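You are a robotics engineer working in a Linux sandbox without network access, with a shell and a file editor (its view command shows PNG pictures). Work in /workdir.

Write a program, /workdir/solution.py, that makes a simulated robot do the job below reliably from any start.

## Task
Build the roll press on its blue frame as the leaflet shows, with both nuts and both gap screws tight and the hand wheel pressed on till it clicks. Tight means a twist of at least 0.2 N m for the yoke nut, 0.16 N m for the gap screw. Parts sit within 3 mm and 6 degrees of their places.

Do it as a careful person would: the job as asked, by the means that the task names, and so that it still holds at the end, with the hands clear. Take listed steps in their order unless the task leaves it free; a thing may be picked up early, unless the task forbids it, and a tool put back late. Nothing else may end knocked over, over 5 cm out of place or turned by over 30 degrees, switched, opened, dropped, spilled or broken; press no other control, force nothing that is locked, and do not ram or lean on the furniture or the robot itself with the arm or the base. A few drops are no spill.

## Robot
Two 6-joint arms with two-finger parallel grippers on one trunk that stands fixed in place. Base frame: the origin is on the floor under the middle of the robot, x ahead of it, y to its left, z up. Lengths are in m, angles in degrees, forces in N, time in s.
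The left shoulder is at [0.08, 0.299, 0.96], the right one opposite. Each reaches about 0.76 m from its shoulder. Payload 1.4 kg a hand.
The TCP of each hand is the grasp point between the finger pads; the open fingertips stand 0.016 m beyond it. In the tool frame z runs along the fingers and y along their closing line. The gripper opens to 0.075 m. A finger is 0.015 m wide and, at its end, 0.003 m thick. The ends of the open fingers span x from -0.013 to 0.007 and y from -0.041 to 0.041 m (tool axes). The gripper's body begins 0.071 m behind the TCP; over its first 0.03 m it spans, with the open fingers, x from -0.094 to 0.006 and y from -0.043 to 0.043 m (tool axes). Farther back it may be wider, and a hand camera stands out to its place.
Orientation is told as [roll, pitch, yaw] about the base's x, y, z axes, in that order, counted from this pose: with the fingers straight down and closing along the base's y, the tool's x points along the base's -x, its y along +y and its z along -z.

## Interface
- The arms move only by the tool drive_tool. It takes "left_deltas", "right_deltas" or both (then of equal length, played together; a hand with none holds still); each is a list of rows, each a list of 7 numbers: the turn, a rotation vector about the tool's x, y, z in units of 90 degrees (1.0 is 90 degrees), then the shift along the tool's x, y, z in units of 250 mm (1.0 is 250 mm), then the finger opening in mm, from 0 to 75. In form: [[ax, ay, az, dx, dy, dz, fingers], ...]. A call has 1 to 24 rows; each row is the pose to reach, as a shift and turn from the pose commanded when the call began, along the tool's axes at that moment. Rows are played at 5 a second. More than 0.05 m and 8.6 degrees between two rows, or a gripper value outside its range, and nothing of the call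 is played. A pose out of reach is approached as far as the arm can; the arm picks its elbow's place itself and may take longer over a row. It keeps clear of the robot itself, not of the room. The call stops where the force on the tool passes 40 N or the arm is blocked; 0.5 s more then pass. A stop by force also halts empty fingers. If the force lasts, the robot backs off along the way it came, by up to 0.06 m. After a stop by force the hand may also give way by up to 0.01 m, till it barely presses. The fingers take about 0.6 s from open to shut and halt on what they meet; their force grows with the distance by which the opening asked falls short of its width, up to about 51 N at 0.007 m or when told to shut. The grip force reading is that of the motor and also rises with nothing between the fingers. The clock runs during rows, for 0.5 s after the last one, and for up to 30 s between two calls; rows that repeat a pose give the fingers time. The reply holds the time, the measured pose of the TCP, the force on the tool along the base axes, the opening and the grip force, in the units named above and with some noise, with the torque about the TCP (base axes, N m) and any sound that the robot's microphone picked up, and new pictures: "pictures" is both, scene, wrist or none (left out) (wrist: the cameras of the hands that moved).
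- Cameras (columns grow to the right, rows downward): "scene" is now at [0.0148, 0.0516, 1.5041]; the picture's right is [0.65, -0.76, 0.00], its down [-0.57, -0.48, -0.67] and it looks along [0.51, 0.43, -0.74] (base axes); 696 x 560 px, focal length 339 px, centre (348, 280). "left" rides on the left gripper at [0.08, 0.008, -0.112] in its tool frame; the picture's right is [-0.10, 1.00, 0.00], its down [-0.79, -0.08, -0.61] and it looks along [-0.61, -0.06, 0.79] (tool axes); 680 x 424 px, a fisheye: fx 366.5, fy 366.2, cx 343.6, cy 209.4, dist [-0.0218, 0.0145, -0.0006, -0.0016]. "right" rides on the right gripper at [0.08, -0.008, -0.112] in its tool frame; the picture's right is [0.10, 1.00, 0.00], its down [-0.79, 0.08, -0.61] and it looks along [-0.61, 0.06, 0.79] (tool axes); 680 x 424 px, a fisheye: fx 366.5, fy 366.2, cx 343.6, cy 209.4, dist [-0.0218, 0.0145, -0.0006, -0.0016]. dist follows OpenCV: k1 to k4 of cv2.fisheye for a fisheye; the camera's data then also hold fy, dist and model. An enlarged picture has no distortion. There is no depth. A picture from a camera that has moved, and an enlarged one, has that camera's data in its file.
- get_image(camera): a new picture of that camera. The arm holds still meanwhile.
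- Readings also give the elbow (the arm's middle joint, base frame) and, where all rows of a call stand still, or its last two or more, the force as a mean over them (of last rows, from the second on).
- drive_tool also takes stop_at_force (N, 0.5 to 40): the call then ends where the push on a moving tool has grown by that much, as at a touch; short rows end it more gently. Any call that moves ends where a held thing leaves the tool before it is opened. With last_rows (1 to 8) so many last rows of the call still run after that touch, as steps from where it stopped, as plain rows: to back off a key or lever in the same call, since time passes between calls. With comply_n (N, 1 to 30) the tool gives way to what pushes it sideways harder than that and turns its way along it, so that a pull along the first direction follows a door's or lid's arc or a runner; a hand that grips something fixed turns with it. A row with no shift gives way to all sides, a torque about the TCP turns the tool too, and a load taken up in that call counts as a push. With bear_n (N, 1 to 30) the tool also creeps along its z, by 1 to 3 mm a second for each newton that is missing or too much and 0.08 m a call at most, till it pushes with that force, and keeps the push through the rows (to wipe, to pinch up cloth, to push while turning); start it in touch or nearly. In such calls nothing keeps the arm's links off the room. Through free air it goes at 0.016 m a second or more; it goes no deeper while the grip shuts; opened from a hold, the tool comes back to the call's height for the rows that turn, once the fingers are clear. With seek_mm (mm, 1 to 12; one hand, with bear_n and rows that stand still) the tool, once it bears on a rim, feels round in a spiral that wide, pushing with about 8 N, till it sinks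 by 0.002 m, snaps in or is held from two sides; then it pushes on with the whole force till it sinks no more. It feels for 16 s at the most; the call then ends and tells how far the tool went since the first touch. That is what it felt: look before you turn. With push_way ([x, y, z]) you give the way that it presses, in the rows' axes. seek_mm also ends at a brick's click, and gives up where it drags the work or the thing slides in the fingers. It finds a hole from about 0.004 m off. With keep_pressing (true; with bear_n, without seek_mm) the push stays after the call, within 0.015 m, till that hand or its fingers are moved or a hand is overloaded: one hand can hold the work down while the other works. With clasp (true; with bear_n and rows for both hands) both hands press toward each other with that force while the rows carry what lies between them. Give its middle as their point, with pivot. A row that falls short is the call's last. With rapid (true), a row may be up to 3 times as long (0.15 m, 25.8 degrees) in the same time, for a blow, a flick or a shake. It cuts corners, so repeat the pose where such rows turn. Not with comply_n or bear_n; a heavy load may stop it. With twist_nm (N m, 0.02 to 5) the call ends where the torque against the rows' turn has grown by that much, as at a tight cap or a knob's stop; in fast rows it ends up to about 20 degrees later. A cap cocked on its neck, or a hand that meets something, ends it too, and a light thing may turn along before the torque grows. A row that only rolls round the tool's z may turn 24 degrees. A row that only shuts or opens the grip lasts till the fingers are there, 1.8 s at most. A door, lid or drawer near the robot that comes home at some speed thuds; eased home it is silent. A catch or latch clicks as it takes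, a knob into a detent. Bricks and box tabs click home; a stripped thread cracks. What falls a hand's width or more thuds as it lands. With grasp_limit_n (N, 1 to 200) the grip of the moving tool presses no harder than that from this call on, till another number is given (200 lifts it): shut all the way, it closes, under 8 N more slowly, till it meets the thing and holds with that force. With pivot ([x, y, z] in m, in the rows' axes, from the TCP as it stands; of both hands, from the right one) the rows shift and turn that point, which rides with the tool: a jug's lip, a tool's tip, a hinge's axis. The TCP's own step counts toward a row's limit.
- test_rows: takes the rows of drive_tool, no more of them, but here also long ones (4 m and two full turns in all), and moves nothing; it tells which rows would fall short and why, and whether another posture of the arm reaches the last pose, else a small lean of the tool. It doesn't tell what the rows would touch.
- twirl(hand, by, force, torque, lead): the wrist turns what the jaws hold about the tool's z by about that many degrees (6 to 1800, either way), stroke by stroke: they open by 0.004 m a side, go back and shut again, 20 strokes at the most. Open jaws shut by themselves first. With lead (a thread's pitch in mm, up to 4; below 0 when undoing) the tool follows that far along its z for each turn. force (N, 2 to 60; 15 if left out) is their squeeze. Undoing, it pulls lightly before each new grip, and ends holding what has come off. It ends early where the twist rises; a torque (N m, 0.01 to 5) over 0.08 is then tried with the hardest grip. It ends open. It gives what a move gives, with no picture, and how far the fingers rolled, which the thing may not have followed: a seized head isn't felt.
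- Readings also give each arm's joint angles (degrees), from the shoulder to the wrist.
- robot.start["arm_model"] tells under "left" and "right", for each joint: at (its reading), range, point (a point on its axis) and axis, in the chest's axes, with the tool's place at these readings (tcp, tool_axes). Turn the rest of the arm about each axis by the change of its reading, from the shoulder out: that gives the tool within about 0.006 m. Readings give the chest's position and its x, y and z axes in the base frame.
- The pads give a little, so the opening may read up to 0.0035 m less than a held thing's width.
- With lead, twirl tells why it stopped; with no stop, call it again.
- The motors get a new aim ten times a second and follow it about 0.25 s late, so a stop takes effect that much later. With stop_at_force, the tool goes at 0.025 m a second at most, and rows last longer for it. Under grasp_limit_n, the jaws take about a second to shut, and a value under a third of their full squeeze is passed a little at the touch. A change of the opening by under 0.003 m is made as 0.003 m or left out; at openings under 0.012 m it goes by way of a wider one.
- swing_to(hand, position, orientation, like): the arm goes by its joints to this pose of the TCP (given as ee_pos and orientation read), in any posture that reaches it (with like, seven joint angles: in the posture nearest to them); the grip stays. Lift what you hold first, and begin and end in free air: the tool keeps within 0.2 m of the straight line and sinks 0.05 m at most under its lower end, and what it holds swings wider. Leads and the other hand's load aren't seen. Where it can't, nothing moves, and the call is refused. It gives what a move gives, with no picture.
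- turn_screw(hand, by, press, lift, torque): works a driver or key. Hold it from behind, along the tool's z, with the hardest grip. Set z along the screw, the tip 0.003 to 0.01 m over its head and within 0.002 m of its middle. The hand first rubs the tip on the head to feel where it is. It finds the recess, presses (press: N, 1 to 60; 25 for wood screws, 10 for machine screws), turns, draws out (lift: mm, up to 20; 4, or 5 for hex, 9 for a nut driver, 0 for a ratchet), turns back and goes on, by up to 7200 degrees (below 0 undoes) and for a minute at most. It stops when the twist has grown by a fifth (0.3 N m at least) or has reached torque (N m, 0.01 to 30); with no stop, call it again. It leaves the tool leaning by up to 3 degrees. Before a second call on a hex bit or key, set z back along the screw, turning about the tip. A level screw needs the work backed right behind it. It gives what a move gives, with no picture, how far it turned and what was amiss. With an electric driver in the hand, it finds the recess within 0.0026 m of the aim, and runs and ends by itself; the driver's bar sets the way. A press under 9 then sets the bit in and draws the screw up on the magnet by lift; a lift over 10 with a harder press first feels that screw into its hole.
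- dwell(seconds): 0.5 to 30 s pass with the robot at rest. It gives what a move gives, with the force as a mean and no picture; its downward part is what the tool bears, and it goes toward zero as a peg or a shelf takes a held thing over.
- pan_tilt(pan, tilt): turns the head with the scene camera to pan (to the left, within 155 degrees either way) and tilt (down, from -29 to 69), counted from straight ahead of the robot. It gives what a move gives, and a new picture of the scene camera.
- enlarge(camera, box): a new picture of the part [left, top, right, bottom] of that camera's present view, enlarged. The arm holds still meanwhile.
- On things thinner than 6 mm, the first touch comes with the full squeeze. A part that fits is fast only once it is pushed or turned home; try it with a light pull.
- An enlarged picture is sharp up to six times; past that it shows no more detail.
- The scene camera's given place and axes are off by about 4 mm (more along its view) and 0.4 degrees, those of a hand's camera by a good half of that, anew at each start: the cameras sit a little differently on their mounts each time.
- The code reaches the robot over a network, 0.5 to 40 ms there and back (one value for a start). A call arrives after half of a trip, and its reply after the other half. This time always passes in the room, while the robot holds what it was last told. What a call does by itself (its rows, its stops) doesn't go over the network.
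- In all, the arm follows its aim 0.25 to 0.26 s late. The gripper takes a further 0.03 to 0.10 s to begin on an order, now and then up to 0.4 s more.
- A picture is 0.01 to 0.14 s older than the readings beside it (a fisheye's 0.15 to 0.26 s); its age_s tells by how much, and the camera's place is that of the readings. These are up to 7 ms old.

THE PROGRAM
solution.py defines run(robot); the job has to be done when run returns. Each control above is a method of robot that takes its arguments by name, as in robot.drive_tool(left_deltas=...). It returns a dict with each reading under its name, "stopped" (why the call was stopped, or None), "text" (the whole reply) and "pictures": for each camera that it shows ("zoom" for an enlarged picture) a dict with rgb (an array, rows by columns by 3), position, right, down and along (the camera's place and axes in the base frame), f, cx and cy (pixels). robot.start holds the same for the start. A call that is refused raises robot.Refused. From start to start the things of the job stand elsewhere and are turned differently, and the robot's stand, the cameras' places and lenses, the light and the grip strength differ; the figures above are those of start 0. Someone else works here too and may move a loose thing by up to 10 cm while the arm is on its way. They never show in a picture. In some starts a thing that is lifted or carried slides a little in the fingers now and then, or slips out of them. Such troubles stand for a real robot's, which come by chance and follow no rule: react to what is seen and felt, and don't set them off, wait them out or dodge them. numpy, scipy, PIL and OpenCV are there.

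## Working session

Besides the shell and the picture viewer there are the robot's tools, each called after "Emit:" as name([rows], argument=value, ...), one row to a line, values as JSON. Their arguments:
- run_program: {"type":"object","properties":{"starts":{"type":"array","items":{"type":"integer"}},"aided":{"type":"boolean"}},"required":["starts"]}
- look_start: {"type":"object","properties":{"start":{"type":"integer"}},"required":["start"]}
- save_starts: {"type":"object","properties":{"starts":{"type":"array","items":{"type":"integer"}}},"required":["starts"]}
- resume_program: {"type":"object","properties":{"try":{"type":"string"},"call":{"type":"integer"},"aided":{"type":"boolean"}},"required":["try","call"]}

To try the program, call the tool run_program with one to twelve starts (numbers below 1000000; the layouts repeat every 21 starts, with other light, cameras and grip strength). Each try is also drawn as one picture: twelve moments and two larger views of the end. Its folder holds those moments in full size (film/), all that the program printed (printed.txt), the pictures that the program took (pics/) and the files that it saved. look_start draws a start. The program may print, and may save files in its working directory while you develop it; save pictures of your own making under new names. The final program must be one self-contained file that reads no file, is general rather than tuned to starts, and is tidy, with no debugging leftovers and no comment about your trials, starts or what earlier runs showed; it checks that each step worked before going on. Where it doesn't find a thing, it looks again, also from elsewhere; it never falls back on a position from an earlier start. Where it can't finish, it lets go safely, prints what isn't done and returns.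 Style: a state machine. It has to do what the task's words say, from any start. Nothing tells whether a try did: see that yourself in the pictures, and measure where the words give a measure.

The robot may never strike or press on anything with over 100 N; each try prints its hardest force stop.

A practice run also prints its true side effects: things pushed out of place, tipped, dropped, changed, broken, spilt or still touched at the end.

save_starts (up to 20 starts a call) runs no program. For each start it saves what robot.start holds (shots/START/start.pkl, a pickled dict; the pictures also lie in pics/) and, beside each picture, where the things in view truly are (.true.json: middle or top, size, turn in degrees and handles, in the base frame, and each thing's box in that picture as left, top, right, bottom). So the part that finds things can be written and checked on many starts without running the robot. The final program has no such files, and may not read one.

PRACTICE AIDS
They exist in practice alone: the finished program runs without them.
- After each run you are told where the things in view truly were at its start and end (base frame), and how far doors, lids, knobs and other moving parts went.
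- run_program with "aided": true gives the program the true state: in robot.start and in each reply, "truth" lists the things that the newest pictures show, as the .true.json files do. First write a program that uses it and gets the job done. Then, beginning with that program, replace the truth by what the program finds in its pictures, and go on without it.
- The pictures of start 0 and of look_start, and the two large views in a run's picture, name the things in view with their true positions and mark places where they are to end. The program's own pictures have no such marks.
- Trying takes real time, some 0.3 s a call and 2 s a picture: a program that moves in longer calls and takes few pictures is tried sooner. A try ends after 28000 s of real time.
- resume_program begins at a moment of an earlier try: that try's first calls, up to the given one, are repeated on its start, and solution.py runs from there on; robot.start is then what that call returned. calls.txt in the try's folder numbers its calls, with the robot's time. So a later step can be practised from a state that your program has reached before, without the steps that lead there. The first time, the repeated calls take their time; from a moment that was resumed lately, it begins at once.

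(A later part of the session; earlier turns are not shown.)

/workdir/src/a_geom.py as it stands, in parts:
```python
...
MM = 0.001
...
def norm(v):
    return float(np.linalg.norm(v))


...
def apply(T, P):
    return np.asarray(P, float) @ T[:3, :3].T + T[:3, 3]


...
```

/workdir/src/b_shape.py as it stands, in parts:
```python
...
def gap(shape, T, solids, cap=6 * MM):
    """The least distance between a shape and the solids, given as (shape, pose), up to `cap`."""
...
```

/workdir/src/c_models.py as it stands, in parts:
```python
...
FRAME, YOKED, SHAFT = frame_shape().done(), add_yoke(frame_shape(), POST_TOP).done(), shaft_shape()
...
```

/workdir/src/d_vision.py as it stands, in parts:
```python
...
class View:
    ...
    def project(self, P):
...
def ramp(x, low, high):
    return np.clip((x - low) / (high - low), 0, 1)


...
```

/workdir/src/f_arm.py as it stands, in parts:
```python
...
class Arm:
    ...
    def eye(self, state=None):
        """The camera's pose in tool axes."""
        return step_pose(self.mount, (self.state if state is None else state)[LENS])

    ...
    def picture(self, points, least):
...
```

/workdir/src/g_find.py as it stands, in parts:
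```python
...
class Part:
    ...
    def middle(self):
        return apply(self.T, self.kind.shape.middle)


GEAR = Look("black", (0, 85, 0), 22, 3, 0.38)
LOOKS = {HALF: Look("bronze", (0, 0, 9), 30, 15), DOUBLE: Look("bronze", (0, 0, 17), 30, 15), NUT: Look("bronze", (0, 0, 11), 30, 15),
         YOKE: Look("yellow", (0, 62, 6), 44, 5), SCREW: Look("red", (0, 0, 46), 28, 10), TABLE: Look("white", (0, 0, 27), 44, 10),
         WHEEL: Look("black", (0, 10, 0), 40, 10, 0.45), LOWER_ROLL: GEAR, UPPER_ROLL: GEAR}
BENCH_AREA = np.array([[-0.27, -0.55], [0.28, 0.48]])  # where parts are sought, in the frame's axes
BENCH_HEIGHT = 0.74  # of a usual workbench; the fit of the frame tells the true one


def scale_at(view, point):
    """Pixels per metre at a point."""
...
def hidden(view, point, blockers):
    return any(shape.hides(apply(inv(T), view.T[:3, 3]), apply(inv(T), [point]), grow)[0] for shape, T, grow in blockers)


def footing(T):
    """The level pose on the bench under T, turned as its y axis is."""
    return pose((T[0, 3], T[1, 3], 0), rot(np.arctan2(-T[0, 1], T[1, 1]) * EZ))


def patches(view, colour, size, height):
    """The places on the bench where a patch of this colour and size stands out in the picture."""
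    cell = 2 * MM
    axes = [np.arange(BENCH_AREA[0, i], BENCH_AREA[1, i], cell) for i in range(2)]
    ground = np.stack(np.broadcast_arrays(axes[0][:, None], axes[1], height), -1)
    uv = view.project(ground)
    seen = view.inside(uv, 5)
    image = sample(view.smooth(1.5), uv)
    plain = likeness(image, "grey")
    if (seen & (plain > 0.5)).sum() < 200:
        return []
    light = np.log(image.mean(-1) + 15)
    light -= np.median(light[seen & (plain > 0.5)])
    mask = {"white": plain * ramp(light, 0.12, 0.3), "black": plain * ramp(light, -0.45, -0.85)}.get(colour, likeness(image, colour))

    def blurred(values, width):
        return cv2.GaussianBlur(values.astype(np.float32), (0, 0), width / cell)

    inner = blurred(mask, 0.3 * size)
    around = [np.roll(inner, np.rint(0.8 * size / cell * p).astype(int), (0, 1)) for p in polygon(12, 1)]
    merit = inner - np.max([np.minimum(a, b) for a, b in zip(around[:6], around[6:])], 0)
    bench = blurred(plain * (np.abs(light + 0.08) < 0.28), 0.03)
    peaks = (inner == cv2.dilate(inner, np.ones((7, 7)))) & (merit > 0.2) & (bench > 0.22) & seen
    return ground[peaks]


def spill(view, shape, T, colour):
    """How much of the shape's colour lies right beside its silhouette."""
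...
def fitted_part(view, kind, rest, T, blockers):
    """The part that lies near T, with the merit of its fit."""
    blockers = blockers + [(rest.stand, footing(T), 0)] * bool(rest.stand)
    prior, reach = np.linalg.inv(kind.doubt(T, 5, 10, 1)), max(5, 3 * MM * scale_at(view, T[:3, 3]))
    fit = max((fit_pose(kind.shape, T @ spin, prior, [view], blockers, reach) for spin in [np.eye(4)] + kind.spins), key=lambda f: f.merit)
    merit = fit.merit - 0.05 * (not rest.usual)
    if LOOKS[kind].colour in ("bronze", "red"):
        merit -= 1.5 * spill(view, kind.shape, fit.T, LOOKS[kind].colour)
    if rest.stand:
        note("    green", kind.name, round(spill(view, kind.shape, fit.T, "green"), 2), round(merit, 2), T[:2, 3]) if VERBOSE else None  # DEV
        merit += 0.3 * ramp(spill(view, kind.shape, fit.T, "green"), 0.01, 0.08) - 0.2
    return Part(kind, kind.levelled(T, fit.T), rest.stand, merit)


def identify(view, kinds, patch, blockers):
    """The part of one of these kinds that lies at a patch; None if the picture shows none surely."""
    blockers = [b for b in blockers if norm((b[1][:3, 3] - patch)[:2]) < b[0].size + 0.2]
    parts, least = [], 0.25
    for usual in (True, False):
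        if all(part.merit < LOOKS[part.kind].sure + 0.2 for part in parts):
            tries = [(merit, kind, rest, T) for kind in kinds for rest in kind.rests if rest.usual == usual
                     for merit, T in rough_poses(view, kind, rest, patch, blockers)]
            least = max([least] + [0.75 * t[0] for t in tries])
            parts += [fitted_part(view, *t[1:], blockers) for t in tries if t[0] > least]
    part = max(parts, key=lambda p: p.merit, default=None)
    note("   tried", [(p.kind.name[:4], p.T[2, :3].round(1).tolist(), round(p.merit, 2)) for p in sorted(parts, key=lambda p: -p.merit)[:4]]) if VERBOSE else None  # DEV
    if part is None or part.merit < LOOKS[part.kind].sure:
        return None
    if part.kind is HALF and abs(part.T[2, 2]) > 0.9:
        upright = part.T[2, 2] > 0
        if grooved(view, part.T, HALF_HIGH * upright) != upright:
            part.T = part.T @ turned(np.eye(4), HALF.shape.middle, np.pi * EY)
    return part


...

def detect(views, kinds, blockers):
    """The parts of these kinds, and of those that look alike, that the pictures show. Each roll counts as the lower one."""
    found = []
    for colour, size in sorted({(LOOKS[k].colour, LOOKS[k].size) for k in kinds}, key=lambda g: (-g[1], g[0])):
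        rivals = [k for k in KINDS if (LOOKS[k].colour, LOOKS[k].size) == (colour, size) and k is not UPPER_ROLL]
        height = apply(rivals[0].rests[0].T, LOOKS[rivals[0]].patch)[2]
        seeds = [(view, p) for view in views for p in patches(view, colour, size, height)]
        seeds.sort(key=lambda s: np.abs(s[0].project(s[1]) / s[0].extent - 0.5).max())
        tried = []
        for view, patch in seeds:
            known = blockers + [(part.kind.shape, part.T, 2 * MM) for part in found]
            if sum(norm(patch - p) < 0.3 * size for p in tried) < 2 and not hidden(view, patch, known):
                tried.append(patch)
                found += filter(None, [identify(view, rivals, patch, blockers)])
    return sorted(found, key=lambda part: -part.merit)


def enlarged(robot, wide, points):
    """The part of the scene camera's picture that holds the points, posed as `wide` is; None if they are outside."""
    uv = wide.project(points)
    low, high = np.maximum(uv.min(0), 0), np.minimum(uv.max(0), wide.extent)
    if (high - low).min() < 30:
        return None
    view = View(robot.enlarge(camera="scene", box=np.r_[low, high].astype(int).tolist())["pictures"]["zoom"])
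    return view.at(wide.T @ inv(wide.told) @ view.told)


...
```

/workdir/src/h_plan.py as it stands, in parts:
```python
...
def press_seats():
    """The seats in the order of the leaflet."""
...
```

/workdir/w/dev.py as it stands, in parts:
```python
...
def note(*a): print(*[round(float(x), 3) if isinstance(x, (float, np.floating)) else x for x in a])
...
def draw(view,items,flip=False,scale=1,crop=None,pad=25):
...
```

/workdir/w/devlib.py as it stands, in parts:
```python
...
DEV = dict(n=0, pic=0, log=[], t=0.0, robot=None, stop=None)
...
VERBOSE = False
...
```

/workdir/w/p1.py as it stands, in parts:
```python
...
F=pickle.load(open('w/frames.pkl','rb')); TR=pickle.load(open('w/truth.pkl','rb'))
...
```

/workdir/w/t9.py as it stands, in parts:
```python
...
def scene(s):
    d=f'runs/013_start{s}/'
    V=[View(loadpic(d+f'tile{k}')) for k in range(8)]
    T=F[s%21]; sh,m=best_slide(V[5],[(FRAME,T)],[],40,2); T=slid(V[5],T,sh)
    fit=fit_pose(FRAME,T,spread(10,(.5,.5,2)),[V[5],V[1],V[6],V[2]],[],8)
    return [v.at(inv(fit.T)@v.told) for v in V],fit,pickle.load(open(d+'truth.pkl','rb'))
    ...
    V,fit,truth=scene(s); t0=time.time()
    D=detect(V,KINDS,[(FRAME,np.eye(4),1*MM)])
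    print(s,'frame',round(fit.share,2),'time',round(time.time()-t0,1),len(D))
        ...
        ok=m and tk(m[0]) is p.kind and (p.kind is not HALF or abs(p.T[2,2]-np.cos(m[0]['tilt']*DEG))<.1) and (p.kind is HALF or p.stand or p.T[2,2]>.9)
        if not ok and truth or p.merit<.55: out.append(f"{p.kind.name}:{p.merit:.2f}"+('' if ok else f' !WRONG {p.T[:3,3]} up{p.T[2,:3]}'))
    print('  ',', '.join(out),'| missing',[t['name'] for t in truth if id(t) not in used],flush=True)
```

```bash
cd /workdir; export OMP_NUM_THREADS=1
python3 - <<'EOF'
s=open('src/g_find.py').read()
s=s.replace('''        note("    green", kind.name, round(spill(view, kind.shape, fit.T, "green"), 2), round(merit, 2), T[:2, 3]) if VERBOSE else None  # DEV
        merit += 0.3 * ramp(spill(view, kind.shape, fit.T, "green"), 0.01, 0.08) - 0.2
''','''        merit -= 0.2 * ramp(spill(view, kind.shape, fit.T, "green"), 0.06, 0.01)
''')
s=s.replace('22, 3, 0.38)','22, 4, 0.33)')
s=s.replace('''    """The places on the bench where a patch of this colour and size stands out in the picture."""''','''    """The places on the bench where a patch of this colour and size stands out in the picture, each after its merit."""''')
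s=s.replace("    return ground[peaks]\n","    return list(zip(merit[peaks] - 0.5 * np.abs(uv[peaks] / view.extent - 0.5).max(1), ground[peaks]))\n")
s=s.replace('''        if all(part.merit < LOOKS[part.kind].sure + 0.2 for part in parts):''','''        if not any(part.certain() for part in parts):''')
s=s.replace('''        return apply(self.T, self.kind.shape.middle)

''','''        return apply(self.T, self.kind.shape.middle)

    def certain(self):
        return self.merit > LOOKS[self.kind].sure + 0.15

    def solids(self):
        return [(self.kind.shape, self.T)] + [(self.stand, footing(self.T))] * bool(self.stand)

    def overlaps(self, other):
        return min(gap(shape, T, other.solids()) for shape, T in self.solids()) < -3 * MM

''',1)
old=s[s.index("def detect"):s.index("def enlarged")]
new='''def detect(views, wanted, blockers):
    """The parts in the pictures, the likeliest first; `wanted` lists a kind for each that is sought.
    Every roll counts as the lower one."""
    found = []
    for colour, size in sorted({(LOOKS[k].colour, LOOKS[k].size) for k in wanted}, key=lambda g: (g[0], g[1])):
        sought = [k for k in wanted if (LOOKS[k].colour, LOOKS[k].size) == (colour, size)]
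        rivals = [k for k in KINDS if LOOKS[k] in [LOOKS[other] for other in sought] and k is not UPPER_ROLL]
        height = apply(rivals[0].rests[0].T, LOOKS[rivals[0]].patch)[2]
        seeds = [(merit, patch, view) for view in views for merit, patch in patches(view, colour, size, height)]
        tried = []
        for _, patch, view in sorted(seeds, key=lambda seed: -seed[0]):
            if sum(part.certain() and part.kind in rivals for part in found) >= len(sought):
                break
            known = blockers + [(shape, T, 2 * MM) for part in found if part.certain() for shape, T in part.solids()]
            if sum(norm(patch - p) < 0.3 * size for p in tried) < 2 and not hidden(view, patch, known):
                tried.append(patch)
                part = identify(view, rivals, patch, blockers)
                if part and not any(other.merit > part.merit and part.overlaps(other) for other in found):
                    found = [other for other in found if not part.overlaps(other)] + [part]
    return sorted(found, key=lambda part: -part.merit)


'''
s=s.replace(old,new)
open('src/g_find.py','w').write(s)
s=open('w/t9.py').read().replace("detect(V,KINDS,","detect(V,[x.kind for x in press_seats()],")
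s=s.replace("if not ok and truth or p.merit<.55","if not ok and len(truth)>15 or not p.certain()")
open('w/t9.py','w').write(s)
EOF
python3 w/t9.py 1 2 21 25 32 & python3 w/t9.py 47 55 70 8 9; wait
```

```text
47 frame 0.82 time 5.0 16
    | missing []
1 frame 0.77 time 6.2 16
    | missing []
55 frame 0.82 time 5.2 16
    | missing []
70 frame 0.81 time 3.8 16
    | missing []
2 frame 0.76 time 31.2 16
   lower roll:0.47 | missing []
8 frame 0.81 time 25.8 16
   lower roll:0.37 !WRONG [0.27 0.19 0.02] up[-0.09 -0.01  1.  ] | missing ['lower roll']
9 frame 0.82 time 12.3 16
   gap screw:0.52 !WRONG [-0.   -0.35  0.  ] up[0. 0. 1.] | missing []
21 frame 0.79 time 30.0 16
   half bearing:0.60, half bearing:0.58 | missing ['lower roll']
25 frame 0.81 time 31.1 17
   lower roll:0.47, lower roll:0.34 !WRONG [0.25 0.16 0.02] up[ 0.15 -0.01  0.99] | missing []
32 frame 0.82 time 11.9 17
   half bearing:0.55 !WRONG [-0.19 -0.18  0.02] up[-0.  0. -1.], half bearing:0.52 !WRONG [-0.19 -0.18  0.02] up[-0.  0. -1.] | missing []
```

```bash
cd /workdir; export OMP_NUM_THREADS=1
python3 - <<'EOF'
s=open('src/g_find.py').read()
s=s.replace('22, 4, 0.33)','22, 3, 0.38)').replace("sure + 0.15","sure + 0.12")
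s=s.replace('''        return min(gap(shape, T, other.solids()) for shape, T in self.solids()) < -3 * MM
''','''        return norm(self.middle() - other.middle()) < 15 * MM or min(gap(*solid, other.solids()) for solid in self.solids()) < -3 * MM
''')
open('src/g_find.py','w').write(s)
EOF
cat > w/t61.py <<'EOF'
exec(open('/workdir/w/t9.py').read().split("\nif __name__")[0])
ims=[]
for s in (32,9,21):
    V,fit,truth=scene(s)
    D=detect(V,[x.kind for x in press_seats()],[(FRAME,np.eye(4),1*MM)])
    for p in D:
        if p.merit<.61 and p.kind not in ROLLS:
            v=min(V,key=lambda v:np.abs(v.project(p.middle())/v.extent-.5).max())
            im=draw(v,[(p.kind.shape,p.T)],scale=2,crop=1,pad=50); ims.append(cv2.resize(im,(300,300))); print(s,p.kind.name,p.merit,p.T[2,2],[(t['name'],t['tilt']) for t in truth if norm(apply(F[s%21],p.middle())-t['centre'])<.03])
cv2.imwrite('w/m1.png',np.hstack(ims))
EOF
python3 w/t61.py
```

```text
32 half bearing 0.5486494225837782 -1.0 []
9 hand wheel 0.6090052143131873 0.9852402095676005 []
9 gap screw 0.51943020028677 1.0 []
21 half bearing 0.6045205558634112 1.0 [('half bearing', 0)]
```

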